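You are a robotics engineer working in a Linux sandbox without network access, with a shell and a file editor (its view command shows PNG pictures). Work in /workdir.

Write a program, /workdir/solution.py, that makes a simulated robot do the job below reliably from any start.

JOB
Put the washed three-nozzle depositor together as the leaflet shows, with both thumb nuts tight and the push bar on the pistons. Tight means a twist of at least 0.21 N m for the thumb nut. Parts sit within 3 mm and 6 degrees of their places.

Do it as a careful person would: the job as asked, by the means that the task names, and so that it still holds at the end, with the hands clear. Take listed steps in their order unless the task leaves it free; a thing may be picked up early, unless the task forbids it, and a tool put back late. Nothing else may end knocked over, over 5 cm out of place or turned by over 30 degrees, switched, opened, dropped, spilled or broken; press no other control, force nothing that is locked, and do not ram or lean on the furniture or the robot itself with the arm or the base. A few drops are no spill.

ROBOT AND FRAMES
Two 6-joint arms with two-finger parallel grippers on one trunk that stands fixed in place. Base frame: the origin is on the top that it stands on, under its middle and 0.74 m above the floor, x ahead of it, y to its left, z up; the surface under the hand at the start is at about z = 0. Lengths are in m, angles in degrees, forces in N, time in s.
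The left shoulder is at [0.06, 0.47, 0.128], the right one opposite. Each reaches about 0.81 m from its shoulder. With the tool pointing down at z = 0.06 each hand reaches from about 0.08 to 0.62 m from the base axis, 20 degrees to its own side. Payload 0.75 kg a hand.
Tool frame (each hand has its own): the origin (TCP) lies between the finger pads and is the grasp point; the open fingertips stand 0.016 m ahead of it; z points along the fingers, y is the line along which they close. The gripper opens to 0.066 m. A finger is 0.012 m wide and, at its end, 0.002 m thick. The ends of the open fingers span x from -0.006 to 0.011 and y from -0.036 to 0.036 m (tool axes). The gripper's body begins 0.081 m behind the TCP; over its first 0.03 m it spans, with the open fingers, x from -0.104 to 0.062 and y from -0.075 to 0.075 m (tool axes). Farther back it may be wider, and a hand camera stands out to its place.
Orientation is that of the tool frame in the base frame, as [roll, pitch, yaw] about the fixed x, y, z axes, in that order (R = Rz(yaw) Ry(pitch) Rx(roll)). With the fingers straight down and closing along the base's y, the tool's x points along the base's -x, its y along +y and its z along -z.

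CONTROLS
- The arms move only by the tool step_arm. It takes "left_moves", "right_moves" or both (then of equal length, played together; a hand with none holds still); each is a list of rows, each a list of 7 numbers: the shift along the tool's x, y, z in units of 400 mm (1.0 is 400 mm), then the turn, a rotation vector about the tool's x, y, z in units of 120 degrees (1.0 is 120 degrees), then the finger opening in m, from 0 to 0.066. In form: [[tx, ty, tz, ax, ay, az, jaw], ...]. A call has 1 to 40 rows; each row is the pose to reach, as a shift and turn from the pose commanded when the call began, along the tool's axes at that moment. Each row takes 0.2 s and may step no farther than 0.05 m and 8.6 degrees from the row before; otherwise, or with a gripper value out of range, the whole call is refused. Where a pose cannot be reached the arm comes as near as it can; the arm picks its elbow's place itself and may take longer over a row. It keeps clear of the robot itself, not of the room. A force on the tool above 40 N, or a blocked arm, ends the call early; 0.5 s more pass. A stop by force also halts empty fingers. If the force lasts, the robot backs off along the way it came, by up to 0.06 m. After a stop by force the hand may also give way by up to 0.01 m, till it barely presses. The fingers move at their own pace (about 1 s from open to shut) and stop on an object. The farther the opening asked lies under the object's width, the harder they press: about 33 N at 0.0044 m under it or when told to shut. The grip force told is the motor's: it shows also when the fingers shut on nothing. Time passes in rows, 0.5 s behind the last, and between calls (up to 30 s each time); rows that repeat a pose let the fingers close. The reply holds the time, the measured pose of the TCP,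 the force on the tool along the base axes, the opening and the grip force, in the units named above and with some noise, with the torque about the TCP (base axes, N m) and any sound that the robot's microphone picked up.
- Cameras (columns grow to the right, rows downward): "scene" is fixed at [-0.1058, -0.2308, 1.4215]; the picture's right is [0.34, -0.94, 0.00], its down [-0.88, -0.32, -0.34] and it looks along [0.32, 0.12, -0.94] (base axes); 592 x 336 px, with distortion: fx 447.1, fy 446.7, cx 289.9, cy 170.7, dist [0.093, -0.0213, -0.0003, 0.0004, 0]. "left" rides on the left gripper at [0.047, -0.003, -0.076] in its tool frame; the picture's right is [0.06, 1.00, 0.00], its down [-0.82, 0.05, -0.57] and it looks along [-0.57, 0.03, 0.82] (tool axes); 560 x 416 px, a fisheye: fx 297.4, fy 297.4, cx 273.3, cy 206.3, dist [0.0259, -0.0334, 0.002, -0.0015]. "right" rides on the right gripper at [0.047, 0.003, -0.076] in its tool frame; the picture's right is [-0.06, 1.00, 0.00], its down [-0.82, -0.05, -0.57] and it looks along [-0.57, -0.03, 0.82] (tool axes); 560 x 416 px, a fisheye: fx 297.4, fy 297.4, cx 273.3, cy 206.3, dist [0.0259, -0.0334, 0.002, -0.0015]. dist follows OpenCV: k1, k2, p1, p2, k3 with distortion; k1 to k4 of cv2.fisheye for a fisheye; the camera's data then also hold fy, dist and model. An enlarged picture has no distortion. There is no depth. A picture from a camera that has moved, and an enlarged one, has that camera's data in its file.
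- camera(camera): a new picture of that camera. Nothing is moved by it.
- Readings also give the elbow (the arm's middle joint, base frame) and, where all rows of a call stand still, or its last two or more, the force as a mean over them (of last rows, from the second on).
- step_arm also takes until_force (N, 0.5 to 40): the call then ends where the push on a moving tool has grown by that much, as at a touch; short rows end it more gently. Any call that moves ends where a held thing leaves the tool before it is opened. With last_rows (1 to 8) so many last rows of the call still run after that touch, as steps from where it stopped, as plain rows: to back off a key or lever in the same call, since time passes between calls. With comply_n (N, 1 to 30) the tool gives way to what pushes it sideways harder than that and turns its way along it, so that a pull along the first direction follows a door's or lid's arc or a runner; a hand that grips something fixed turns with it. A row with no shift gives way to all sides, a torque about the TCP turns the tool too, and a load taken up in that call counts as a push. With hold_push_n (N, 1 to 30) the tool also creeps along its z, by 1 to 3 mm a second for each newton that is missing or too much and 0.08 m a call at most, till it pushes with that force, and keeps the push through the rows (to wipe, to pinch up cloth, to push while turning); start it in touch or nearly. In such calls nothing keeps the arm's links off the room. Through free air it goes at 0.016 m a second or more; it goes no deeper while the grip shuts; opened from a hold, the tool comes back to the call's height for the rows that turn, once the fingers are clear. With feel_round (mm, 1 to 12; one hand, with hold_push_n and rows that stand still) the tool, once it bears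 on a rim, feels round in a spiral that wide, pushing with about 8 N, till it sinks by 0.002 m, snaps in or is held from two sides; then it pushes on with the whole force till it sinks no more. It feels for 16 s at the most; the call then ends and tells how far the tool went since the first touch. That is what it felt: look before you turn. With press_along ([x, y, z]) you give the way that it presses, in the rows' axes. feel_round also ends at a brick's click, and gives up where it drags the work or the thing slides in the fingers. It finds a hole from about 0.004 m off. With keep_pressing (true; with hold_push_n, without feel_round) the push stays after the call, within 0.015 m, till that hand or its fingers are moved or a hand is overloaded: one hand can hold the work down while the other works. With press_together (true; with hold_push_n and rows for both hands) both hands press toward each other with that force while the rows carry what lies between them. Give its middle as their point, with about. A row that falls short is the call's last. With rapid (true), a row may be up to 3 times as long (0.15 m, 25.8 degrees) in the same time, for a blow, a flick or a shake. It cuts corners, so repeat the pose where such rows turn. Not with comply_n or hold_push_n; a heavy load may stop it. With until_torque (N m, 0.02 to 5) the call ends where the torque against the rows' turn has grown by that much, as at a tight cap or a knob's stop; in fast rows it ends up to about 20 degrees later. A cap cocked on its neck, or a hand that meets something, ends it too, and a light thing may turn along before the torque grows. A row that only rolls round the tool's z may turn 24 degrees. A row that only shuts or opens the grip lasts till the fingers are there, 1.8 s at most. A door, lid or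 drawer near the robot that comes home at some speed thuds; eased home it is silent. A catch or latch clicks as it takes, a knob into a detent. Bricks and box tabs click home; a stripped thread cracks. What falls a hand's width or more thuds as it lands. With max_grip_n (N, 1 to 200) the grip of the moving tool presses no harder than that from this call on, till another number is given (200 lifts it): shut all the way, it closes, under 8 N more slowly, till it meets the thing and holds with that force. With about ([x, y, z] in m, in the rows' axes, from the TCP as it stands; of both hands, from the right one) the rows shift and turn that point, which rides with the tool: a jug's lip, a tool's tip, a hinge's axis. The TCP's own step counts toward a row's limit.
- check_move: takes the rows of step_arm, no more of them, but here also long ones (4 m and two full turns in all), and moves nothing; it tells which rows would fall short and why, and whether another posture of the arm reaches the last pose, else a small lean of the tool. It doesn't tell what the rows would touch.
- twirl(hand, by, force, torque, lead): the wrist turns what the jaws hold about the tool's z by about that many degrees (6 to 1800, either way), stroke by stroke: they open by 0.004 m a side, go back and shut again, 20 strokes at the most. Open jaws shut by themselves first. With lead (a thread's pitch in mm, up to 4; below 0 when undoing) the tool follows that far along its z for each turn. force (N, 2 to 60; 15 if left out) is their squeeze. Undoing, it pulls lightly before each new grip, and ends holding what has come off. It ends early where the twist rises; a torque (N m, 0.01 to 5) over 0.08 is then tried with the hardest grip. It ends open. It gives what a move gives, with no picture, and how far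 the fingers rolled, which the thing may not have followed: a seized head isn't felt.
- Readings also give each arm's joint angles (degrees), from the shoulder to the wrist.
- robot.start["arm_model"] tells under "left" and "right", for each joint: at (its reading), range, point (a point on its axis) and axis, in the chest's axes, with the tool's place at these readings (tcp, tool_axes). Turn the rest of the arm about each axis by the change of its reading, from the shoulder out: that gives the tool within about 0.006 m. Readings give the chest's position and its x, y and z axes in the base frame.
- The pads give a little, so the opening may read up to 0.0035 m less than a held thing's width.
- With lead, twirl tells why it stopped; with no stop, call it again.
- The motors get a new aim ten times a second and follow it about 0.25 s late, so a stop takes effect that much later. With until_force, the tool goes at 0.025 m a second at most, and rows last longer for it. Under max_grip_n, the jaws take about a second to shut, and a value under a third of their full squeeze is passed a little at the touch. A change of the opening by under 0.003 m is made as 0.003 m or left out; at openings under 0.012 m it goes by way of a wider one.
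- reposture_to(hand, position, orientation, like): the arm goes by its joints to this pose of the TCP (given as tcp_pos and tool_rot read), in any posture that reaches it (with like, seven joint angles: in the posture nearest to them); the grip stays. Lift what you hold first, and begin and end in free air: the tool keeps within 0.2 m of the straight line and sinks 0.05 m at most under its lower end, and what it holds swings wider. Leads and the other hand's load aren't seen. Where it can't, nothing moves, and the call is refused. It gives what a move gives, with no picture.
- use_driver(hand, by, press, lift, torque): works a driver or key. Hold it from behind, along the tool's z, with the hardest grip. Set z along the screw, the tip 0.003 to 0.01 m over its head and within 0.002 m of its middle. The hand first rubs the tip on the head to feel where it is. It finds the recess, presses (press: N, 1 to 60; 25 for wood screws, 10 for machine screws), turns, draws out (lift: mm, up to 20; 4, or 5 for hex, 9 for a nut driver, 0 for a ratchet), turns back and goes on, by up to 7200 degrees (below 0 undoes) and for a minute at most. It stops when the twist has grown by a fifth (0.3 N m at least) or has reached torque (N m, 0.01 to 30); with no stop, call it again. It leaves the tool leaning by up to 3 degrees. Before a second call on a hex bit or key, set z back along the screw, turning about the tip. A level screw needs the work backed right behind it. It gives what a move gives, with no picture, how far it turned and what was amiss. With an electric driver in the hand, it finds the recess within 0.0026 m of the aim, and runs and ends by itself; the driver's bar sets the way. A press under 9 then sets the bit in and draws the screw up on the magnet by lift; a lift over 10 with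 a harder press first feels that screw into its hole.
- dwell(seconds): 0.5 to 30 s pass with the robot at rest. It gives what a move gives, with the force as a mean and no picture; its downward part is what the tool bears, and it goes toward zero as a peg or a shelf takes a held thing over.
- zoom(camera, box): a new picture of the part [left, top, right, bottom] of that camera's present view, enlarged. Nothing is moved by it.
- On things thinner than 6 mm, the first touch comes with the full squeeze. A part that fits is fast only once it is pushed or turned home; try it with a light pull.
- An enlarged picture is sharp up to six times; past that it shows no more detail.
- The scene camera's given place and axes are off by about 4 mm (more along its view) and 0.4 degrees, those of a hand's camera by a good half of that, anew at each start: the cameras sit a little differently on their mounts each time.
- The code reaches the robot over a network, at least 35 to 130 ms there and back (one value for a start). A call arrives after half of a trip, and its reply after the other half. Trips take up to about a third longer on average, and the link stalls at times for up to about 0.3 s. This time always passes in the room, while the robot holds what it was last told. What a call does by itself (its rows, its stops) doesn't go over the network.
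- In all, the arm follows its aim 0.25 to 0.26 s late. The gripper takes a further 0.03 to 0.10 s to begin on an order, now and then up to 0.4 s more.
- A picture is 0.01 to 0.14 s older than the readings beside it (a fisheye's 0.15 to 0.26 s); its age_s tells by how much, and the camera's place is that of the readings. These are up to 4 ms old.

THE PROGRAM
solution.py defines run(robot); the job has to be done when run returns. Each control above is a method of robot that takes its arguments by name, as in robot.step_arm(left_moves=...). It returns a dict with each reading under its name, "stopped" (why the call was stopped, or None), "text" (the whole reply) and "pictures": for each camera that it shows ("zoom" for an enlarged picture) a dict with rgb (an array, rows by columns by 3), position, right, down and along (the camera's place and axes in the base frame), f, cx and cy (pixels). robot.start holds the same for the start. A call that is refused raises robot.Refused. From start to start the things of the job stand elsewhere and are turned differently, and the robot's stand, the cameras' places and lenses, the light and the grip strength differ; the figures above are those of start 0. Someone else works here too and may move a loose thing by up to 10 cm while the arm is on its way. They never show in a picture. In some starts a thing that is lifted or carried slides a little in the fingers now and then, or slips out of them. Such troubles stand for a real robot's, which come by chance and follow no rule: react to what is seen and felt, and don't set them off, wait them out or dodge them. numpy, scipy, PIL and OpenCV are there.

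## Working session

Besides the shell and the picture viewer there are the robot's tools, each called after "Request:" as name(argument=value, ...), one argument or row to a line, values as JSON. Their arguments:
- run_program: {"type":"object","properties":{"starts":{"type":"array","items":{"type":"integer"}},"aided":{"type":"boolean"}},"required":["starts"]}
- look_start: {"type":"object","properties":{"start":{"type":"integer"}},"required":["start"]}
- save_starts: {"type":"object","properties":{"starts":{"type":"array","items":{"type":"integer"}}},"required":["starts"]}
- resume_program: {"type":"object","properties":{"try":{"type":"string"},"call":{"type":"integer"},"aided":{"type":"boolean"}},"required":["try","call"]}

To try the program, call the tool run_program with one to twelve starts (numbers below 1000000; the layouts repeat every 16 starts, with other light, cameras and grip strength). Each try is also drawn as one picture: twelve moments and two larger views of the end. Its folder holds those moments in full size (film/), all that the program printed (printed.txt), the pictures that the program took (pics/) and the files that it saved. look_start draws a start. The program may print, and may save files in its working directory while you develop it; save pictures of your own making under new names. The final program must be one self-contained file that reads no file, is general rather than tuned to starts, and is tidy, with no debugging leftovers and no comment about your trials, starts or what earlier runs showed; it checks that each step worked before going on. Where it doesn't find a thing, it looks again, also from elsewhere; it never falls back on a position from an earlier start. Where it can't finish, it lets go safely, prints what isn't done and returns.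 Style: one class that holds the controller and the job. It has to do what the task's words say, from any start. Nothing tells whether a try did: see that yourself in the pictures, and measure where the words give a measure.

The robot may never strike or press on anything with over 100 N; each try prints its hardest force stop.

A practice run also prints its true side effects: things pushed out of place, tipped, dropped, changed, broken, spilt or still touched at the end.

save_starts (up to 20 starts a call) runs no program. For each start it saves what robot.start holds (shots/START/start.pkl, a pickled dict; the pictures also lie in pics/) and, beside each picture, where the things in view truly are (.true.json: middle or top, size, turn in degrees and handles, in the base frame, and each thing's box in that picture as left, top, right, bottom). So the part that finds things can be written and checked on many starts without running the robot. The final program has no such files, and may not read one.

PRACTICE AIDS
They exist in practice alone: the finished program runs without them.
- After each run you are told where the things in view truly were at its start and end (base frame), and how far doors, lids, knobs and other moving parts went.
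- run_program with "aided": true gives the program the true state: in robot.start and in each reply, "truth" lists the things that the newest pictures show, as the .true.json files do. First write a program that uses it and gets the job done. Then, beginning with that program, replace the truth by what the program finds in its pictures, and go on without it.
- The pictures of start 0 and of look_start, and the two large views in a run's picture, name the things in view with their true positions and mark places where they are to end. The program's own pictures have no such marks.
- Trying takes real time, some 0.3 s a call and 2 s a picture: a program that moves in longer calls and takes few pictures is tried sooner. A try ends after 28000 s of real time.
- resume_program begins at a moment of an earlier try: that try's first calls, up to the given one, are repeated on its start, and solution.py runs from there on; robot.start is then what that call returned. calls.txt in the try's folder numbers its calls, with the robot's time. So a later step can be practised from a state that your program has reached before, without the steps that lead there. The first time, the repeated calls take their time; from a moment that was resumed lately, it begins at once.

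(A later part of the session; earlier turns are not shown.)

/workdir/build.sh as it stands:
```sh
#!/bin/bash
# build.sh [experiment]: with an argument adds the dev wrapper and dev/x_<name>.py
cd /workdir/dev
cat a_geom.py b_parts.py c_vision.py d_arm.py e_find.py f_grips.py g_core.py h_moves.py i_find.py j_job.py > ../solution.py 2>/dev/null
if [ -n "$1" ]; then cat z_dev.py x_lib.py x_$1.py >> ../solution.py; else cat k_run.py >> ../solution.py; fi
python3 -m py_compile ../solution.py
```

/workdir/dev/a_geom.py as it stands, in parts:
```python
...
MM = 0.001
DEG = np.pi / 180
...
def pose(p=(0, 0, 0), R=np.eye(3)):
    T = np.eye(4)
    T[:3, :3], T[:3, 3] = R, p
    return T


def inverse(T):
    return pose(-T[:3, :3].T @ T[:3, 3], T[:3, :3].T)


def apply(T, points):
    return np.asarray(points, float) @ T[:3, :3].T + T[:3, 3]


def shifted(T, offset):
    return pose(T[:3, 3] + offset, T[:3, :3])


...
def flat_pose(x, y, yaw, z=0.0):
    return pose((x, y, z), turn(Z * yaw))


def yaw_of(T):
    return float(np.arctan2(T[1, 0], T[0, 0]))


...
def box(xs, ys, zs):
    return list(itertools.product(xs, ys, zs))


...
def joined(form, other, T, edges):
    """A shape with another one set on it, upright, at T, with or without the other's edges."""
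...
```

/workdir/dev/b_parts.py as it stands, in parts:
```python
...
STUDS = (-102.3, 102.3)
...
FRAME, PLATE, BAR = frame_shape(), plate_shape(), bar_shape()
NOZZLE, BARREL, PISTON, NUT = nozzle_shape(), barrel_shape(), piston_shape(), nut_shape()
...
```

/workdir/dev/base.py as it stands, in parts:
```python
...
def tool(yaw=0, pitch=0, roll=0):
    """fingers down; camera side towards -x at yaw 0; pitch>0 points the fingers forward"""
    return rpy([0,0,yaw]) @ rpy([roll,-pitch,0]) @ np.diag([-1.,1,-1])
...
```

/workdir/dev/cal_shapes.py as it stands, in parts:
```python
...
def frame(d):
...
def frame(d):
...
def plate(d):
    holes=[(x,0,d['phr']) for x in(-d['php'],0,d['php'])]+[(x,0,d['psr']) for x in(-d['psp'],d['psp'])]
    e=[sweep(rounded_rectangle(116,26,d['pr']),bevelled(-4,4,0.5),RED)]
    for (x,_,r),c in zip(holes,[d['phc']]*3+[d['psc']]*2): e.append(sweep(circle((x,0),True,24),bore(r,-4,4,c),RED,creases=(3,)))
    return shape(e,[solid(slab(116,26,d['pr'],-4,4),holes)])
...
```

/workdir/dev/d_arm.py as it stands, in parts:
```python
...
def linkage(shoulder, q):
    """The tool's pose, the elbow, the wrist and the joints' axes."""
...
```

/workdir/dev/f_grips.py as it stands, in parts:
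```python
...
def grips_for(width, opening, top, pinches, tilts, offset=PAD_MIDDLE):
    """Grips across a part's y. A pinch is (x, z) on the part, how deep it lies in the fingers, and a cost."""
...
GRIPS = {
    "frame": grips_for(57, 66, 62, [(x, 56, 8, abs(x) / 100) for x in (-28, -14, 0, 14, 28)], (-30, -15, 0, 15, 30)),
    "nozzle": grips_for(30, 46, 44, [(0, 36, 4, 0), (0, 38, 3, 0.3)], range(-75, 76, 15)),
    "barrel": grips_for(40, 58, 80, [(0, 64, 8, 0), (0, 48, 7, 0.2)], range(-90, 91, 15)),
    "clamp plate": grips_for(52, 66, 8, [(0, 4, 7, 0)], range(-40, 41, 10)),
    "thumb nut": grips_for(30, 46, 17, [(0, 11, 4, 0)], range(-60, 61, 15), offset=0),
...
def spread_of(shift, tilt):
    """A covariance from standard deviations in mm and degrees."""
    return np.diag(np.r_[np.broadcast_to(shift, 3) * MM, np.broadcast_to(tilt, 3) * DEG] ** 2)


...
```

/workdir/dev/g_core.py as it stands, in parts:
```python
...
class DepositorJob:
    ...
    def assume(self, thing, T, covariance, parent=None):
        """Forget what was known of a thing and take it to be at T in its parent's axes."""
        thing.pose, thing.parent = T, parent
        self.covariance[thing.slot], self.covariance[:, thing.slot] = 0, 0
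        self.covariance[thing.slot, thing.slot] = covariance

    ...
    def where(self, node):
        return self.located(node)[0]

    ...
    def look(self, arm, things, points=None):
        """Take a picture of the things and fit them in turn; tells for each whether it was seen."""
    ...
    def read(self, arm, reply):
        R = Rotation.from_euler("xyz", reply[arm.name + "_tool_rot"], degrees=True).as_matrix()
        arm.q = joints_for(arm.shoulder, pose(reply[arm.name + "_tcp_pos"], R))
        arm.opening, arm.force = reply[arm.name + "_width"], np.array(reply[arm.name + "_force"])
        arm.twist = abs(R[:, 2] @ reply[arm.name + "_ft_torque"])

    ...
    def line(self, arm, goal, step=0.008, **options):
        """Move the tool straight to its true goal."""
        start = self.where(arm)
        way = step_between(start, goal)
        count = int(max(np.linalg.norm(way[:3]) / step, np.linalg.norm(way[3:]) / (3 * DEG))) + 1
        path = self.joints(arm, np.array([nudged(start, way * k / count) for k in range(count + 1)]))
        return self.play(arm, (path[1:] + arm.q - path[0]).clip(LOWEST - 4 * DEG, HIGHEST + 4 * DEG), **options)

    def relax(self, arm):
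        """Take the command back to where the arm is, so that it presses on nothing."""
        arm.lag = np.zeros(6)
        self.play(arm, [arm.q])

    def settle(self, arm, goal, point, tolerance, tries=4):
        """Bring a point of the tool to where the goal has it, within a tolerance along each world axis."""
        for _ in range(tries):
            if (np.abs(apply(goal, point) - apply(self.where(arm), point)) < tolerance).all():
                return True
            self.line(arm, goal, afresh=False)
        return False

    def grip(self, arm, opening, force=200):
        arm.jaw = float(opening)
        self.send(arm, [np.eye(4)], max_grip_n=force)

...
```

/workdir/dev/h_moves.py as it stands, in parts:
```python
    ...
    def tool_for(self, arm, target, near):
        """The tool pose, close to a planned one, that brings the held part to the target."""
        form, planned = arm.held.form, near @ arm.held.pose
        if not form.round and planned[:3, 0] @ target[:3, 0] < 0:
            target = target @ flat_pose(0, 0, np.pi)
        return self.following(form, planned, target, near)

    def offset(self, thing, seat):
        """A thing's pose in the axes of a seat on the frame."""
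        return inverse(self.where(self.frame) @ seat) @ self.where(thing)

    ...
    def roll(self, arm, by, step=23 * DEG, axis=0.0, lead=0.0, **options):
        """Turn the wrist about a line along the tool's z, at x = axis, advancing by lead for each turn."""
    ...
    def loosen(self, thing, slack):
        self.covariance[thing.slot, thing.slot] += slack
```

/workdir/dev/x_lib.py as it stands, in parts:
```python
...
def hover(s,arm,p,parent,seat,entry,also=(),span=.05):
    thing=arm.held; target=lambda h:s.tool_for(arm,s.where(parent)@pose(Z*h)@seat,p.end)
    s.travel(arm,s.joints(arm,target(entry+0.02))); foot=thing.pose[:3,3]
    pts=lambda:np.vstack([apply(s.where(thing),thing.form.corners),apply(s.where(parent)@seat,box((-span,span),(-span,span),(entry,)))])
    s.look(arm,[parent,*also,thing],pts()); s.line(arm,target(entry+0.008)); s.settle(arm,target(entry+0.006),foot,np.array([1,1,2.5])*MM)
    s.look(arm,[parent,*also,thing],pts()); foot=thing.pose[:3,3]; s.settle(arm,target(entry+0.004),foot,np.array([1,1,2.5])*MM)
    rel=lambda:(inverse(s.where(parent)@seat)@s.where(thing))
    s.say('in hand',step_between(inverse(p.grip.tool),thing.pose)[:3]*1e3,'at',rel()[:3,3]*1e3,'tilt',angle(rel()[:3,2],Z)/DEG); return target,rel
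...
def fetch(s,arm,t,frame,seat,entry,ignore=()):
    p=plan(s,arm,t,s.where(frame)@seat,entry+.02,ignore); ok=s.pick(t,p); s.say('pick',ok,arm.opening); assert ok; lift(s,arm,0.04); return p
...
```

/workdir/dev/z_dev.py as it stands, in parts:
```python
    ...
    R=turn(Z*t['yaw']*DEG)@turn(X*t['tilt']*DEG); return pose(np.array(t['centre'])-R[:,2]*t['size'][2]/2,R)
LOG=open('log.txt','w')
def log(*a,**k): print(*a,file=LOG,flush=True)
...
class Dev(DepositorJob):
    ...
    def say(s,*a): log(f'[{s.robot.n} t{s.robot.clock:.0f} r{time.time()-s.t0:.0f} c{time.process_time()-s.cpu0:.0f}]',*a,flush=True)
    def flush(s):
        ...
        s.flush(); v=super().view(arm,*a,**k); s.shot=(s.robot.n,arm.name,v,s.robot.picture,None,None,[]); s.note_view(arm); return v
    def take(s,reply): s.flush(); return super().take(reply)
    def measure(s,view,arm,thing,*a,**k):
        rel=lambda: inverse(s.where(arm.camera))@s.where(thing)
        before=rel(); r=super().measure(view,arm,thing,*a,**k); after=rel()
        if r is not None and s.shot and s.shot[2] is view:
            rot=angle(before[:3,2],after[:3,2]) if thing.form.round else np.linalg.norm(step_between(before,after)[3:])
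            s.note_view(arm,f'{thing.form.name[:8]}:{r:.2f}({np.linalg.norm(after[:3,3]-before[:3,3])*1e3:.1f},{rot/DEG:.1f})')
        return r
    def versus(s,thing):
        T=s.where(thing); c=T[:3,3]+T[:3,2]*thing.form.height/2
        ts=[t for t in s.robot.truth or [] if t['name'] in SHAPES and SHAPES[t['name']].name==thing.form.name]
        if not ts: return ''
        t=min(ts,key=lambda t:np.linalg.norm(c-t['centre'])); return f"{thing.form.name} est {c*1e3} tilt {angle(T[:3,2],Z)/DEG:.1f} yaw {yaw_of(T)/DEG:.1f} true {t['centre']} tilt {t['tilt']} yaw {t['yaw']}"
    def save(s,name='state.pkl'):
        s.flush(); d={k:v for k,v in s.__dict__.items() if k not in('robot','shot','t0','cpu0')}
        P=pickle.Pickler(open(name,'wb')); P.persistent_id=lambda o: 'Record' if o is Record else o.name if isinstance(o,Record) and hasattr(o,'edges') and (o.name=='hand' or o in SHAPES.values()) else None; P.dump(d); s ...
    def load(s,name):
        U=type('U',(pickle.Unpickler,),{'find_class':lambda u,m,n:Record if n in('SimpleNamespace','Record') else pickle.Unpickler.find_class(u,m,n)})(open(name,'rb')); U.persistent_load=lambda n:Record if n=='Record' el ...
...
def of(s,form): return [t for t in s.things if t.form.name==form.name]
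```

View /workdir/pics/s.png

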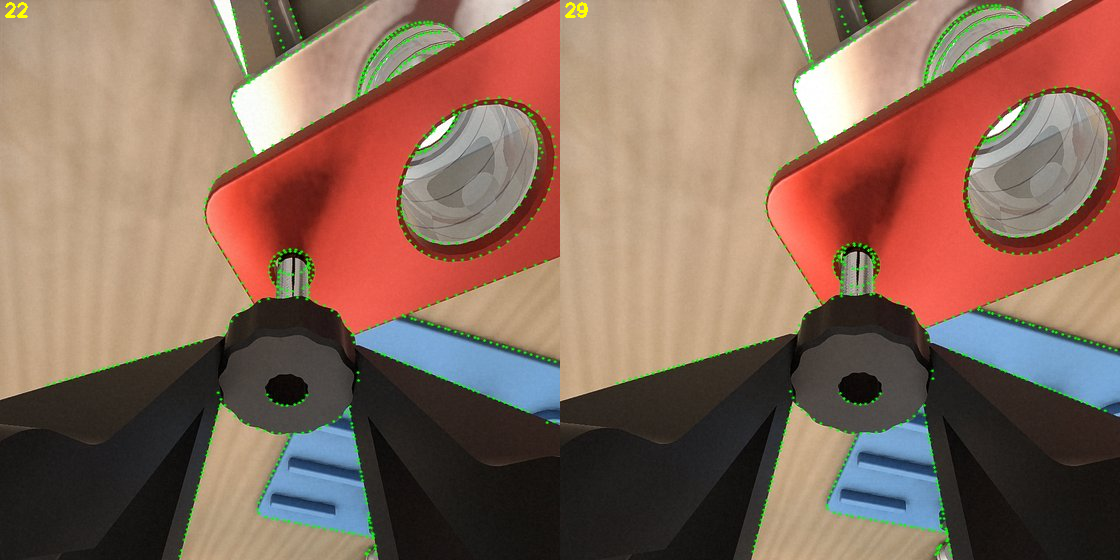

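View /workdir/runs/020_start2/film.png

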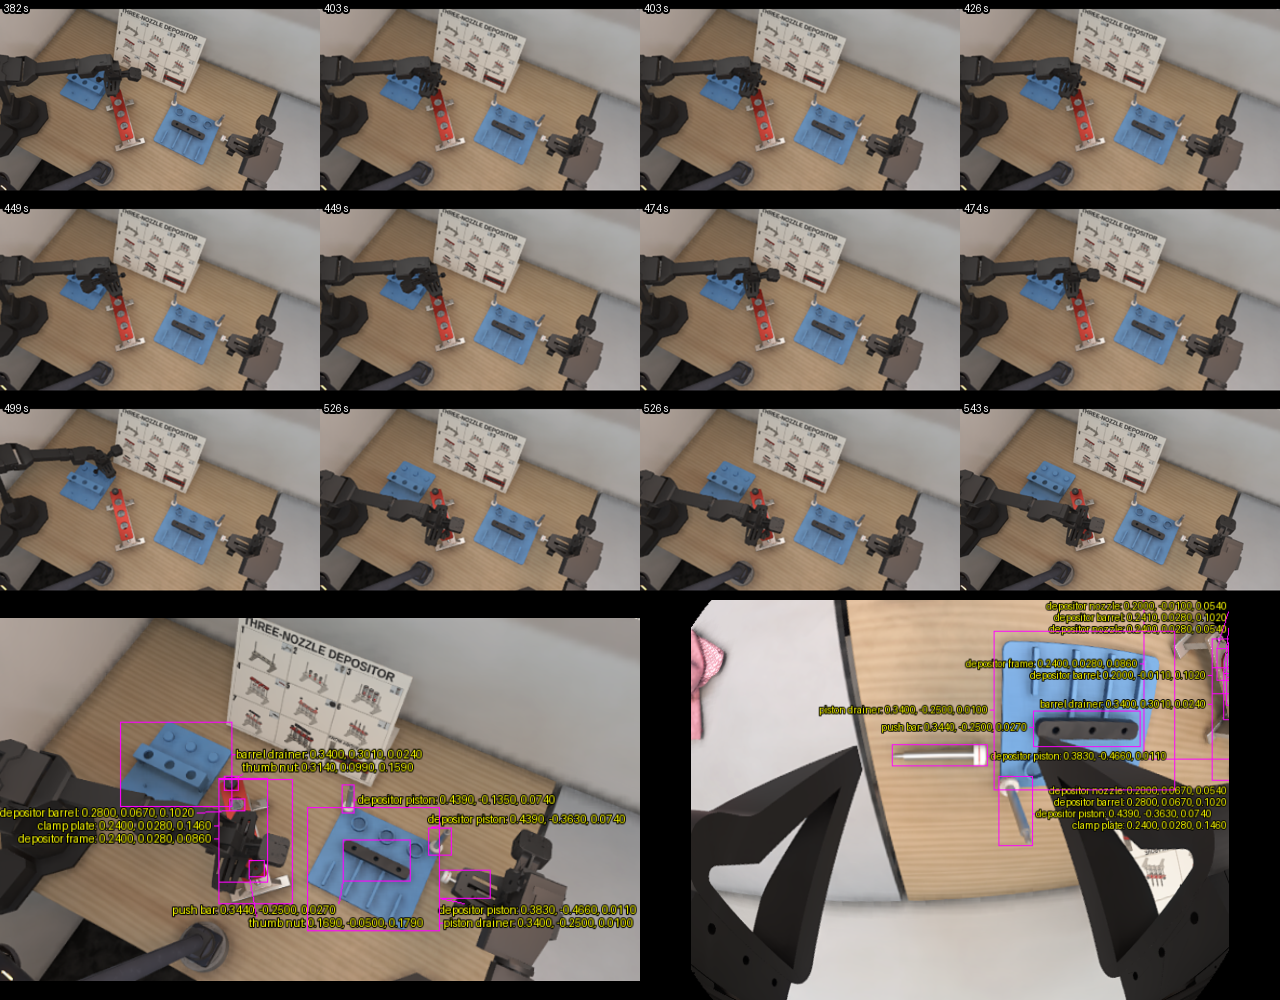

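```bash
cd /workdir && python3 - <<'E'
import re
s=open('dev/z_dev.py').read()
s=s.replace("    def take(s,reply): s.flush(); return super().take(reply)\n","""    def take(s,reply): s.flush(); return super().take(reply)
    def send(s,arm,moves,**o):
        r=super().send(arm,moves,**o); l=s.robot.last
        pickle.dump(dict(n=s.robot.n,arm=arm.name,aim=arm.aim,q=arm.q,F=arm.force,M=l[arm.name+'_ft_torque'],stopped=r,o=o),REC); REC.flush()
        if 'hold_push_n' in o: log('  ',l['text'].split('clock')[0][:400],[x for x in l['text'].split('\\n') if not x.startswith(('left','right','chest','clock','truth'))])
        return r
""").replace("LOG=open('log.txt','w')","LOG=open('log.txt','w'); REC=open('rec.pkl','wb')")
open('dev/z_dev.py','w').write(s)
E
cat > dev/x_7.py <<'E'
def off(s,arm): s.relax(arm); s.grip(arm,.044); s.line(arm,shifted(s.where(arm),Z*.03))
def main(s):
    s.load('/workdir/runs/016_start2/onstud.pkl'); L,R=s.left,s.right; frame=s.frame=of(s,FRAME)[0]; plate=of(s,PLATE)[0]; A=L.held; L.held=None
    for a in s.arms: a.aim=a.q; a.lag=np.zeros(6)
    frame.form=joined(FRAME,PLATE,flat_pose(*plate.pose[:2,3],yaw_of(plate.pose),.142),True); s.things.remove(plate)
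    s.assume(A,pose((STUDS[0]*MM,0,.1509)),spread_of((.2,.2,.3),.3),frame); s.loosen(frame,spread_of((2,2,0),(0,0,1))); off(s,L); s.look(L,[frame,A]); s.say(s.versus(A))
    t=[n for n in of(s,NUT) if n is not A][0]; seat=pose((STUDS[1]*MM,0,0.150))
    GRIPS['thumb nut']=grips_for(30, 46, 17, [(0, 11, 4, 0)], [0], offset=0)
    p=fetch(s,L,t,frame,seat,0.021); target,rel=hover(s,L,p,frame,seat,0.021,span=.03); s.plan=p; s.save('hover.pkl')
    pts=lambda:np.vstack([apply(s.where(t),t.form.corners),apply(s.where(frame)@seat,box((-.03,.03),(-.03,.03),(.021,)))])
    o=lambda:(s.offset(t,seat)[:3,3]*1e3).round(1)
    rng=np.random.default_rng(1)
    for k in range(14):
        d=rng.normal(size=2)*.7*MM; tg=lambda h:s.tool_for(L,s.where(frame)@pose((*d,h))@seat,p.end)
        s.line(L,tg(.026)); s.look(L,[frame,t],pts()); s.settle(L,tg(.024),t.pose[:3,3],np.array([.5,.5,1.5])*MM,2); txt=f'want {d*1e3} at {o()}'
        for j in range(6):
            h=o()[2]; s.line(L,shifted(s.where(L),-Z*2*MM),afresh=False); txt+=f' {o()}F{L.force[2]:.0f}'
            if o()[2]<18.5 or (h-o()[2]<.5 and h<22.5): break
        if o()[2]>18.5:
            s.look(L,[frame,t],pts()); txt+=f' seen {o()}'
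            for by in (40,-80,40):
                s.roll(L,by*DEG); txt+=f' R{o()}F{L.force[2]:.0f}'
                if o()[2]<18.5: s.roll(L,0); break
        s.say(txt); s.line(L,shifted(s.where(L),Z*(26-o()[2])*MM))
E
./build.sh 7
```

```text
(no output)
```

Request:
resume_program(
  try="019_start2",
  call=383,
  aided=true,
)

```text
start 2: the program ran to its end; ended at 666 s after 207 calls; force stops 0; side effects: dep nut is still touched; picture: runs/021_start2/film.png
truly, at the start (base frame, m): depositor frame middle [0.253, 0.025, 0.086], turned -76.0 degrees; depositor nozzle middle [0.328, 0.362, 0.04], turned -90.0 degrees; depositor barrel middle [0.502, 0.367, 0.019], turned -91.0 degrees; depositor piston middle [0.439, -0.135, 0.074], turned -77.0 degrees; depositor nozzle middle [0.328, 0.3, 0.04], turned -90.0 degrees; depositor barrel middle [0.442, 0.292, 0.048], turned 24.0 degrees; depositor piston middle [0.383, -0.466, 0.011], turned -8.0 degrees; depositor nozzle middle [0.328, 0.238, 0.04], turned -90.0 degrees; depositor barrel middle [0.268, 0.202, 0.048], turned 59.0 degrees; depositor piston middle [0.439, -0.363, 0.074], turned -164.0 degrees; clamp plate middle [0.268, -0.25, 0.024], turned -90.0 degrees; push bar middle [0.344, -0.25, 0.027], turned -90.0 degrees; thumb nut middle [0.219, 0.334, 0.01], turned 109.0 degrees; thumb nut middle [0.449, 0.217, 0.017], turned -92.0 degrees; piston drainer middle [0.34, -0.25, 0.01], turned -90.0 degrees; depositor leaflet middle [0.611, 0.051, 0.133], turned -89.0 degrees
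truly, at the end (base frame, m): depositor frame middle [0.24, 0.028, 0.086], turned -136.0 degrees; depositor nozzle middle [0.28, 0.067, 0.054], turned -150.0 degrees; depositor barrel middle [0.28, 0.067, 0.102], turned 47.0 degrees; depositor piston middle [0.439, -0.135, 0.074], turned -77.0 degrees; depositor nozzle middle [0.24, 0.028, 0.054], turned -135.0 degrees; depositor barrel middle [0.241, 0.028, 0.102], turned -38.0 degrees; depositor piston middle [0.383, -0.466, 0.011], turned -8.0 degrees; depositor nozzle middle [0.2, -0.01, 0.054], turned -45.0 degrees; depositor barrel middle [0.2, -0.011, 0.102], turned -23.0 degrees; depositor piston middle [0.439, -0.363, 0.074], turned -164.0 degrees; clamp plate middle [0.24, 0.028, 0.146], turned -137.0 degrees; push bar middle [0.344, -0.25, 0.027], turned -90.0 degrees; thumb nut middle [0.314, 0.099, 0.159], turned -59.0 degrees; thumb nut middle [0.167, -0.046, 0.18], turned -144.0 degrees; piston drainer middle [0.34, -0.25, 0.01], turned -90.0 degrees; barrel drainer middle [0.34, 0.301, 0.024], turned -90.0 degrees
```

```bash
cd /workdir && grep -v '^  view' runs/021_start2/log.txt
```

```text
[5 t489 r8 c0] thumb nut est [312.35  97.89 159.11] tilt 0.1 yaw -135.9 true [0.314, 0.099, 0.159] tilt 0 yaw -59.0
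[5 t489 r8 c0] plan thumb nut tilt 0.0 pinch [ 0.  0. 11.] cost 0.0 0.46
[17 t505 r22 c1] pick True 0.0264
[18 t507 r24 c1] lifted; width 0.0264 force [-1.  -0.4 -9.5]
[25 t516 r39 c1] in hand [0.4  0.   1.52] at [-0.16 -1.04 24.67] tilt 0.8143587346156926
[25 t516 r39 c1] saved hover.pkl
[37 t526 r63 c1] want [0.24 0.58] at [ 1.8 -1.3 28.5] [ 2.2 -0.8 21. ]F15 [ 2.3 -0.7 21. ]F16 seen [ 2.5 -0.4 21.3] R[ 2.4 -1.  21.5]F2 R[ 2.8 -1.1 21.9]F-3 R[ 2.5 -1.4 21.5]F-5
[50 t537 r92 c2] want [ 0.23 -0.91] at [-0.5 -1.4 26.1] [-0.4 -1.1 21. ]F10 [-0.4 -1.1 21. ]F11 seen [-0.6 -1.4 20.8] R[-0.3 -1.5 20.6]F7 R[-0.6 -1.9 22.3]F-10 R[-0.1 -1.8 20.8]F0
[62 t547 r114 c2] want [0.63 0.31] at [ 0.   0.  20.7] [-0.1  0.2 20.8]F14 seen [-0.2  0.2 21.3] R[-1.1 -0.3 22. ]F-11 R[-1.2  0.  22.3]F-7 R[-2.4  0.8 21.9]F-9
[76 t559 r150 c3] want [-0.38  0.41] at [-2.1 -0.1 22.6] [-2.2  0.1 23.1]F-8 [-1.8  0.6 21.3]F11 [-1.8  0.7 21.3]F13 seen [-1.9  0.7 21.5] R[-1.   1.2 21.4]F12 R[-1.5  0.3 21.6]F12 R[-1.2  0.8 21.4]F1
[90 t570 r183 c3] want [0.26 0.21] at [ 1.9 -1.9 25.6] [ 2.4 -2.1 23.7]F8 [ 2.3 -2.2 21.2]F16 [ 2.4 -2.  21.2]F18 seen [ 2.5 -1.9 21.4] R[ 2.1 -2.1 21.4]F9 R[-0.1  0.  21.4]F4 R[ 1.9 -1.1 21.5]F16
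[105 t582 r211 c3] want [0.02 0.38] at [-1.1  0.1 25.2] [-1.9  0.9 26. ]F-7 [-1.6  1.4 23.5]F9 [-1.7  1.3 21.8]F12 [-1.6  1.4 21.8]F12 seen [-1.6  1.3 21.5] R[-1.   1.8 21.6]F-0 R[-1.5  0.9 24.2]F6 R[-2.6  0.8 21.9]F-4
[117 t592 r239 c4] want [-0.52 -0.11] at [-0.1  0.5 21.5] [-1.2  0.4 21.8]F12 seen [-1.1  0.1 21.6] R[-1.6  0.6 21.8]F3 R[-1.5  0.5 21.8]F11 R[-1.7  0.4 21.8]F-5
[129 t602 r267 c4] want [-0.34  0.42] at [ 0.6  0.7 21.6] [ 0.4  0.4 21.6]F12 seen [ 0.3  0.4 21.4] R[ 0.7  0.4 21.5]F4 R[-0.2  0.2 21.5]F10 R[-0.8 -0.5 21.5]F0
[141 t612 r286 c5] want [ 0.03 -0.2 ] at [ 0.8  0.  21.7] [ 0.2 -0.5 21.4]F11 seen [ 0.2 -0.8 21.3] R[-0.5 -1.2 22.1]F-10 R[-0.4 -1.2 23.4]F-1 R[-1.  -0.9 25.5]F0
[153 t622 r313 c5] want [-0.55 -0.18] at [ 0.1 -1.1 21.3] [-0.2 -0.8 21.1]F11 seen [-0.4 -1.1 21. ] R[-1.3 -1.5 21. ]F-3 R[-0.4 -1.7 21.1]F-4 R[-1.2 -1.3 21. ]F11
[165 t632 r344 c6] want [ 0.01 -0.19] at [ 1.1  0.5 21.2] [ 0.9 -0.2 21.2]F12 seen [ 1.2 -0.4 21.3] R[ 2.5 -2.3 21.3]F12 R[ 3.  -2.5 21.4]F-7 R[ 2.5 -2.8 21.4]F3
[179 t643 r371 c6] want [0.91 0.7 ] at [-1.8  0.1 30.8] [-1.8  0.8 21.7]F9 [-1.8  0.9 21.2]F14 [-1.7  1.  21.2]F14 seen [-1.9  1.  21.3] R[-2.   0.9 21.5]F1 R[-2.   0.8 21.5]F-1 R[-2.3  0.7 21.5]F1
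[191 t653 r393 c6] want [-1.9  -1.32] at [-0.8 -2.  21.2] [-1.  -1.8 22.3]F6 seen [-1.2 -2.3 22.3] R[-1.7 -2.6 20.9]F9 R[-1.3 -2.8 21.4]F-7 R[-2.1 -3.6 22.7]F-9
[206 t665 r426 c7] want [-0.12 -0.3 ] at [-1.4  0.2 27. ] [-0.9  1.  26.8]F8 [-0.6  1.  25.6]F9 [-0.7  1.2 21.6]F11 [-0.7  1.3 21.7]F12 seen [-0.6  0.6 21.5] R[-1.2  0.7 21.6]F9 R[ 0.1  0.4 21.5]F3 R[-0.1 -0.3 21.6]F12
```

```bash
cd /workdir && cat dev/lib.py | head -20; cat > dev/rec.py <<'E'
import pickle,sys,numpy as np
exec(open('/workdir/dev/a_geom.py').read()); exec(open('/workdir/dev/d_arm.py').read())
np.set_printoptions(suppress=True,linewidth=200,precision=2)
def recs(run):
    f=open(f'/workdir/runs/{run}/rec.pkl','rb'); out=[]
    while True:
        try: out.append(pickle.load(f))
        except EOFError: return out
SH={'left':np.array([.06,.47,.128]),'right':np.array([.06,-.47,.128])}
def tau(r):
    sh=SH[r['arm']]; l=linkage(sh,r['q']); piv=np.array([sh,sh,l.elbow]+[l.wrist]*3)
    return np.cross(l.axes,l.tool[:3,3]-piv)@r['F']+l.axes@r['M']
E
python3 - <<'E'
exec(open('/workdir/dev/rec.py').read())
rs=recs('021_start2')
for r in rs[17:75]:
    print(r['n'],'q',r['q']/DEG,'aim-q',(r['aim']-r['q'])/DEG,'tau',tau(r))
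D=np.array([r['aim']-r['q'] for r in rs[17:]]); T=np.array([tau(r) for r in rs[17:]])
for j in range(6): p=np.polyfit(D[:,j],T[:,j],1); print(j,p,np.corrcoef(D[:,j],T[:,j])[0,1],np.std(T[:,j]-np.polyval(p,D[:,j])))
E
```

```text
import pickle,sys,time
for _f in ('a_geom','b_parts','c_vision'): exec(open(f'/workdir/dev/{_f}.py').read())
sys.path.insert(0,'/workdir/dev')
SHAPES={'depositor frame':FRAME,'depositor nozzle':NOZZLE,'depositor barrel':BARREL,'depositor piston':PISTON,'clamp plate':PLATE,'push bar':BAR,'thumb nut':NUT,'barrel drainer':LEFT_DRAINER,'piston drainer':RIGHT_DRAINER,'depositor leaflet':LEAFLET}
def true_pose(t):
    R=turn(Z*t['yaw']*DEG)@turn(X*t['tilt']*DEG); return pose(np.array(t['centre'])-R[:,2]*t['size'][2]/2,R)
def cam_of(p):
    R=np.array([p['right'],p['down'],p['along']]).T; u,_,vt=np.linalg.svd(R); return pose(p['position'],u@vt)
def tcp_of(r,h): return pose(r[h+'_tcp_pos'],Rotation.from_euler('xyz',r[h+'_tool_rot'],degrees=True).as_matrix())
def draw(p,cam,items,scale=1,extra=()):
    v=view_of(p); im=cv2.resize(p['rgb'],None,fx=scale,fy=scale,interpolation=cv2.INTER_CUBIC)
    bodies=[(T,s.solids) for T,s in items]+list(extra)
    for T,s in items:
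        i=visible_edges(v,cam,T,s.edges,bodies,pitch=4/scale,most=1500)
        at=(project(v,cam,apply(T,s.edges[i,:3]))[0]+0.5)*scale-0.5
        for (x,y),k in zip(at,s.edges[i,15]): cv2.circle(im,(int(x*16),int(y*16)),10,[(0,255,0),(0,255,255),(255,255,0),(255,0,255),(255,0,0)][int(k)],-1,cv2.LINE_AA,4)
    return im
def show(ims,cols=3,size=None,path='/workdir/pics/s.png'):
    if size: ims=[cv2.resize(i,(size,size*i.shape[0]//i.shape[1]),interpolation=cv2.INTER_AREA) for i in ims]
    ims=ims+[0*ims[0]]*(-len(ims)%cols)
26 q [-79.09  39.82  33.2   -0.16 104.67  -3.62] aim-q [ 0.06 -1.51  1.79  0.14 -0.89  0.14] tau [-0.29  3.55  5.27 -0.19  4.16 -0.  ]
29 q [-79.22  39.31  35.8    0.13 103.    -3.69] aim-q [-0.09 -1.69  2.06 -0.15 -0.87  0.21] tau [-0.02 -3.88 -4.79 -0.05 -3.25 -0.03]
30 q [-79.36  39.45  34.08  -0.28 104.45  -3.73] aim-q [ 0.06 -1.86  2.58 -0.3  -1.47  0.25] tau [ 0.13  4.37  5.52  0.12  3.82 -0.09]
31 q [-79.37  39.12  36.17  -0.29 102.88  -3.64] aim-q [ 0.07 -1.71  2.03 -0.29 -0.91  0.16] tau [ 0.07 -5.7  -7.37  0.09 -5.04 -0.02]
32 q [-79.38  39.02  36.37  -0.29 102.69  -3.64] aim-q [ 0.07 -1.81  2.61 -0.3  -1.29  0.16] tau [ 0.07 -6.37 -7.77  0.08 -5.03 -0.04]
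35 q [-79.41  38.82  36.69  -0.33 102.5   35.6 ] aim-q [ 0.11 -1.61  2.29 -0.26 -1.1   0.92] tau [-0.21 -1.43 -0.76  0.01 -0.06 -0.04]
36 q [-79.37  38.79  36.67  -0.44 102.51 -43.05] aim-q [ 0.07 -1.58  2.31 -0.15 -1.1  -0.42] tau [0.14 0.93 1.78 0.05 1.55 0.02]
37 q [-79.4   38.81  36.71  -0.36 102.55  -4.38] aim-q [ 0.1  -1.6   2.27 -0.22 -1.15  0.9 ] tau [ 0.09  1.53  2.62  0.09  2.09 -0.02]
38 q [-79.51  41.35  32.09  -0.33 105.34  -4.1 ] aim-q [ 0.01 -0.82  2.27 -0.22 -1.18 -0.12] tau [0.1  3.49 6.12 0.01 5.41 0.02]
39 q [-79.54  40.79  33.12   0.11 104.59  -3.91] aim-q [ 0.31 -3.09  3.03  0.09 -1.43  0.23] tau [-0.7  -3.56 -6.7  -0.23 -6.02 -0.07]
42 q [-79.41  38.42  37.43   0.23 102.26  -3.76] aim-q [ 0.4  -2.9   2.2  -0.04 -0.96  0.1 ] tau [-0.53 -2.92 -6.72 -0.25 -6.02  0.04]
43 q [-79.36  38.24  36.84   0.25 102.83  -3.8 ] aim-q [ 0.44 -2.77  1.55 -0.57 -0.76  0.14] tau [-0.34  4.41  3.27 -0.07  0.87 -0.05]
44 q [-79.26  38.24  37.86   0.02 102.09  -3.75] aim-q [ 0.33 -2.94  2.07 -0.34 -1.04  0.1 ] tau [ 0.03 -2.84 -6.93  0.07 -6.25 -0.06]
45 q [-79.26  38.1   38.12   0.03 101.88  -3.75] aim-q [ 0.33 -2.98  2.54 -0.35 -1.36  0.1 ] tau [-0.47 -3.03 -6.95 -0.12 -6.11 -0.03]
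48 q [-79.22  38.07  38.21  -0.26 101.81  35.41] aim-q [ 0.29 -2.95  2.44 -0.06 -1.29  0.94] tau [-0.51 -2.1  -5.14 -0.16 -4.78 -0.09]
49 q [-79.25  37.88  38.22  -0.07 101.92 -43.14] aim-q [ 0.32 -2.76  2.44 -0.25 -1.4  -0.51] tau [-0.38  4.5   4.08 -0.09  1.74 -0.02]
50 q [-79.19  37.69  38.86  -0.36 101.32  -4.16] aim-q [ 0.26 -2.57  1.79  0.04 -0.8   0.5 ] tau [-0.08  0.5  -1.73 -0.07 -2.47 -0.03]
51 q [-79.19  39.64  35.25  -0.31 103.69  -4.16] aim-q [ 0.1  -0.23  1.14 -0.23 -0.64  0.16] tau [0.32 2.39 5.89 0.06 5.58 0.03]
52 q [-79.55  39.86  33.09   0.38 104.77  -4.14] aim-q [ 0.1  -1.63  1.25 -0.04 -0.74  0.48] tau [ 0.13  3.79  4.5  -0.03  3.   -0.01]
55 q [-79.44  38.66  37.07  -0.04 101.76  -3.74] aim-q [ 0.4  -1.26  1.11 -0.19 -0.16  0.44] tau [-0.56 -4.95 -7.58 -0.11 -5.77 -0.07]
56 q [-79.36  39.72  35.24   0.29 103.76  -3.59] aim-q [ 0.37  0.15  1.26  0.13 -0.62  0.29] tau [-1.39  1.48  5.27 -0.66  5.43 -0.01]
57 q [-79.4   39.1   36.33   0.42 102.89  -3.6 ] aim-q [ 0.41 -1.75  1.76 -0.   -0.79  0.3 ] tau [-0.49 -4.84 -7.36 -0.13 -5.59 -0.07]
60 q [-79.34  39.04  36.23   0.4  103.22  35.75] aim-q [ 0.35 -1.68  1.86  0.02 -1.12  0.95] tau [ 0.18  3.94  4.96 -0.01  3.25 -0.03]
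61 q [-79.3   38.91  36.39   0.45 103.05 -42.88] aim-q [ 0.32 -1.56  1.69 -0.03 -0.94 -0.42] tau [-0.21  2.66  3.38 -0.02  2.29 -0.03]
62 q [-79.23  38.9   36.49   0.64 102.95  -3.98] aim-q [ 0.25 -1.55  1.6  -0.22 -0.84  0.68] tau [0.42 3.28 4.42 0.07 3.05 0.  ]
63 q [-79.28  40.92  33.     1.   105.14  -3.82] aim-q [ 0.15 -0.34  1.3  -0.19 -0.71 -0.  ] tau [ 0.06  2.68  5.78 -0.1   5.46  0.05]
64 q [-79.23  40.58  33.58   0.52 104.28  -3.8 ] aim-q [ 0.04 -2.9   2.65 -0.42 -1.33  0.14] tau [ 0.38 -3.66 -6.95  0.23 -6.21 -0.03]
67 q [-79.31  38.91  36.62  -0.08 102.66  -3.82] aim-q [ 0.13 -3.13  2.53 -0.1  -1.31  0.18] tau [ 0.43 -3.24 -7.02  0.2  -6.26  0.  ]
68 q [-79.29  38.5   37.11   0.64 102.62  -3.85] aim-q [ 0.11 -3.1   2.18 -0.09 -1.41  0.19] tau [ 0.44  3.73  2.9   0.09  0.87 -0.01]
69 q [-79.27  38.43  37.16   0.65 102.55  -3.83] aim-q [ 0.09 -3.21  2.88 -0.09 -1.89  0.17] tau [-0.    3.86  3.33 -0.1   1.41 -0.  ]
70 q [-79.29  38.16  38.01   0.66 101.78  -3.85] aim-q [ 0.11 -3.12  2.75 -0.1  -1.65  0.19] tau [ 0.46 -3.26 -7.17  0.13 -6.26  0.01]
71 q [-79.29  37.88  38.48   0.67 101.37  -3.76] aim-q [ 0.11 -3.02  2.97 -0.11 -1.78  0.1 ] tau [ 0.08 -4.38 -7.45 -0.   -5.77 -0.04]
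74 q [-79.3   37.56  39.03   0.54 100.7   35.48] aim-q [ 0.12 -2.7   2.42  0.01 -1.1   0.87] tau [-0.05 -3.94 -7.61 -0.07 -6.25 -0.02]
75 q [-79.34  37.26  39.53   0.71 100.57 -43.16] aim-q [ 0.15 -2.39  1.92 -0.16 -0.98 -0.49] tau [-0.05 -4.07 -7.15 -0.08 -5.56  0.09]
76 q [-79.36  37.17  39.75   0.72 100.23  -4.03] aim-q [ 0.18 -2.3   1.71 -0.17 -0.64  0.37] tau [ 0.05 -0.02 -2.11  0.05 -2.59 -0.08]
77 q [-79.34  39.25  36.     0.78 102.5   -3.87] aim-q [ 0.08 -0.47  1.58  0.12 -0.75  0.  ] tau [-0.06  2.97  6.13 -0.07  5.42  0.05]
78 q [-79.38  39.16  33.64   0.62 104.34  -3.82] aim-q [ 0.14 -1.44  1.7  -0.43 -0.95  0.11] tau [ 0.17  3.91  5.44  0.1   4.07 -0.07]
81 q [-79.39  38.53  37.31   0.49 101.59  -3.79] aim-q [-0.1  -1.41  2.09 -0.47 -0.72  0.09] tau [ 1.05 -6.85 -8.17  0.41 -5.15  0.  ]
82 q [-79.67  38.51  36.5    0.36 102.81  -3.79] aim-q [ 0.18 -1.42  1.49 -0.44 -0.6   0.09] tau [-0.23  4.09  5.6   0.01  3.93  0.03]
83 q [-79.73  38.49  36.91   0.35 102.52  -3.75] aim-q [ 0.24 -1.59  2.64 -0.43 -1.33  0.05] tau [ 0.09 -2.65 -3.64  0.13 -2.49  0.02]
84 q [-79.71  38.34  37.67   0.34 102.01  -3.84] aim-q [ 0.22 -1.63  2.62 -0.43 -1.36  0.14] tau [ 0.27 -6.45 -7.68  0.21 -4.73 -0.01]
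85 q [-79.72  38.09  38.12   0.36 101.61  -3.85] aim-q [ 0.23 -1.57  2.89 -0.44 -1.5   0.15] tau [-0.01 -7.08 -8.09  0.09 -4.77  0.05]
88 q [-79.68  38.05  38.19   0.16 101.56  35.43] aim-q [ 0.19 -1.52  2.82 -0.24 -1.45  0.87] tau [ 0.13 -4.15 -4.04  0.19 -2.06 -0.04]
89 q [-79.4   37.98  38.34   0.43 101.34 -43.09] aim-q [-0.09 -1.45  2.68 -0.51 -1.23 -0.61] tau [ 0.57 -2.45 -1.1   0.15  0.17  0.04]
90 q [-79.59  37.88  38.49   0.2  101.14  -4.54] aim-q [ 0.09 -1.35  2.52 -0.29 -1.03  0.85] tau [ 0.4  -7.1  -7.39  0.29 -4.11  0.01]
91 q [-79.67  40.17  34.39   0.14 103.65  -4.33] aim-q [-0.02 -0.64  1.89 -0.12 -0.98 -0.05] tau [-0.12  2.63  6.   -0.06  5.63  0.08]
92 q [-79.67  40.45  33.76   0.76 104.04  -4.18] aim-q [ 0.35 -2.8   2.61 -0.16 -1.35  0.54] tau [-0.35 -0.41 -2.38 -0.22 -2.75  0.01]
95 q [-79.45  38.26  37.84   0.26 101.61  -3.69] aim-q [ 0.46 -2.74  1.95 -0.44 -0.86  0.49] tau [-0.15 -3.67 -7.26  0.01 -6.13 -0.07]
96 q [-79.29  38.31  37.01   0.35 102.4   -3.51] aim-q [ 0.33 -0.39  1.28 -0.   -0.67  0.3 ] tau [ 0.38  3.94  6.87  0.04  5.63 -0.  ]
97 q [-79.21  38.34  36.79   0.46 102.49  -3.51] aim-q [ 0.26 -2.91  3.06 -0.12 -1.76  0.3 ] tau [-0.28  3.    3.05 -0.23  1.69 -0.05]
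98 q [-79.21  38.28  37.39   0.46 101.95  -3.51] aim-q [ 0.26 -3.04  3.19 -0.11 -1.77  0.31] tau [-0.64 -2.55 -5.73 -0.28 -5.05 -0.01]
99 q [-79.21  38.06  38.15   0.46 101.42  -3.52] aim-q [ 0.26 -3.    3.15 -0.11 -1.77  0.31] tau [ 0.32 -3.89 -7.01  0.06 -5.61 -0.02]
100 q [-79.23  37.47  39.2    0.48 100.55  -3.54] aim-q [ 0.27 -2.57  2.78 -0.14 -1.43  0.33] tau [-0.5  -4.01 -7.26 -0.29 -5.75 -0.  ]
103 q [-79.23  36.97  40.1    0.39  99.7   35.8 ] aim-q [ 0.28 -2.08  1.89 -0.04 -0.57  1.  ] tau [-0.75  0.24 -1.   -0.27 -1.47 -0.05]
104 q [-79.25  37.    39.53   0.55 100.41 -42.99] aim-q [ 0.29 -2.11  2.46 -0.2  -1.28 -0.21] tau [-0.55 -1.69 -3.68 -0.14 -3.04  0.03]
105 q [-79.17  37.03  39.95   0.51 100.25  -3.97] aim-q [ 0.21 -2.13  2.04 -0.16 -1.13  0.77] tau [-0.15  1.98  1.46 -0.04  0.32 -0.02]
106 q [-79.17  39.12  36.13   0.76 102.69  -3.7 ] aim-q [ 0.1  -0.54  1.86 -0.07 -1.07 -0.11] tau [ 0.27  2.38  5.96 -0.03  5.6   0.05]
107 q [-79.42  39.3   35.58   0.55 103.15  -3.69] aim-q [-0.07 -2.14  1.66 -0.26 -0.86  0.15] tau [ 0.37  3.49  3.73  0.21  2.1  -0.01]
0 [-96.9    0.27] -0.5790217031037764 0.32787870130592006
1 [75.1   2.27] 0.3625769188697381 3.1040512597299816
2 [-303.02    9.86] -0.5441697981931102 4.482582327439312
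3 [-27.7   -0.09] -0.4255120770929916 0.15098557474027752
4 [219.06   2.63] 0.3105084571480559 4.063526321144529
5 [-2.91  0.  ] -0.4737993387697273 0.03627679761072382
```

```bash
cd /workdir && cat > dev/x_8.py <<'E'
def jog(s,arm,dq,rows=1):
    tools=linkage(arm.shoulder,arm.aim+np.outer(np.arange(rows+1)/rows,dq)).tool; return s.send(arm,inverse(tools[0])@tools[1:])
def main(s):
    s.load('/workdir/runs/021_start2/hover.pkl'); L=s.left; t=L.held; seat=pose((STUDS[1]*MM,0,0.150)); o=lambda:(s.offset(t,seat)[:3,3]*1e3).round(1)
    s.line(L,shifted(s.where(L),Z*.02)); s.line(L,shifted(s.where(L),-Z*.006),afresh=False); L.aim=L.q+L.lag
    for j,st in ((4,.1),(3,.1),(0,.05),(1,.1)):
        for sign in (1,-1):
            log('joint',j,sign); q0=L.q.copy()
            for k in range(9 if j!=1 else 7):
                jog(s,L,np.eye(6)[j]*st*sign*DEG*(1 if not(j==1 and sign<0 and k==0) else 14)); log('  ',(L.q-q0)/DEG,o(),L.force)
    for k in range(3): s.take(s.robot.dwell(seconds=1)); log('dwell',(L.q-q0)/DEG,o(),L.force)
    for k in range(3): s.roll(L,40*DEG); log('roll',(L.q-q0)/DEG,o(),L.force)
E
./build.sh 8
```

```text
(no output)
```

Request:
resume_program(
  try="021_start2",
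  call=408,
  aided=true,
)

```text
start 2: the program ran to its end; ended at 579 s after 76 calls; force stops 0; side effects: dep nut is still touched; picture: runs/022_start2/film.png
truly, at the start (base frame, m): depositor frame middle [0.253, 0.025, 0.086], turned -76.0 degrees; depositor nozzle middle [0.328, 0.362, 0.04], turned -90.0 degrees; depositor barrel middle [0.502, 0.367, 0.019], turned -91.0 degrees; depositor piston middle [0.439, -0.135, 0.074], turned -77.0 degrees; depositor nozzle middle [0.328, 0.3, 0.04], turned -90.0 degrees; depositor barrel middle [0.442, 0.292, 0.048], turned 24.0 degrees; depositor piston middle [0.383, -0.466, 0.011], turned -8.0 degrees; depositor nozzle middle [0.328, 0.238, 0.04], turned -90.0 degrees; depositor barrel middle [0.268, 0.202, 0.048], turned 59.0 degrees; depositor piston middle [0.439, -0.363, 0.074], turned -164.0 degrees; clamp plate middle [0.268, -0.25, 0.024], turned -90.0 degrees; push bar middle [0.344, -0.25, 0.027], turned -90.0 degrees; thumb nut middle [0.219, 0.334, 0.01], turned 109.0 degrees; thumb nut middle [0.449, 0.217, 0.017], turned -92.0 degrees; piston drainer middle [0.34, -0.25, 0.01], turned -90.0 degrees; depositor leaflet middle [0.611, 0.051, 0.133], turned -89.0 degrees
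truly, at the end (base frame, m): depositor frame middle [0.24, 0.028, 0.086], turned -136.0 degrees; depositor nozzle middle [0.28, 0.067, 0.054], turned -150.0 degrees; depositor barrel middle [0.28, 0.067, 0.102], turned 47.0 degrees; depositor piston middle [0.439, -0.135, 0.074], turned -77.0 degrees; depositor nozzle middle [0.24, 0.028, 0.054], turned -135.0 degrees; depositor barrel middle [0.241, 0.028, 0.102], turned -38.0 degrees; depositor piston middle [0.383, -0.466, 0.011], turned -8.0 degrees; depositor nozzle middle [0.2, -0.01, 0.054], turned -45.0 degrees; depositor barrel middle [0.2, -0.011, 0.102], turned -23.0 degrees; depositor piston middle [0.439, -0.363, 0.074], turned -164.0 degrees; clamp plate middle [0.24, 0.028, 0.146], turned -137.0 degrees; push bar middle [0.344, -0.25, 0.027], turned -90.0 degrees; thumb nut middle [0.314, 0.099, 0.159], turned -59.0 degrees; thumb nut middle [0.166, -0.043, 0.213], turned 97.0 degrees; piston drainer middle [0.34, -0.25, 0.01], turned -90.0 degrees; barrel drainer middle [0.34, 0.301, 0.024], turned -90.0 degrees
```

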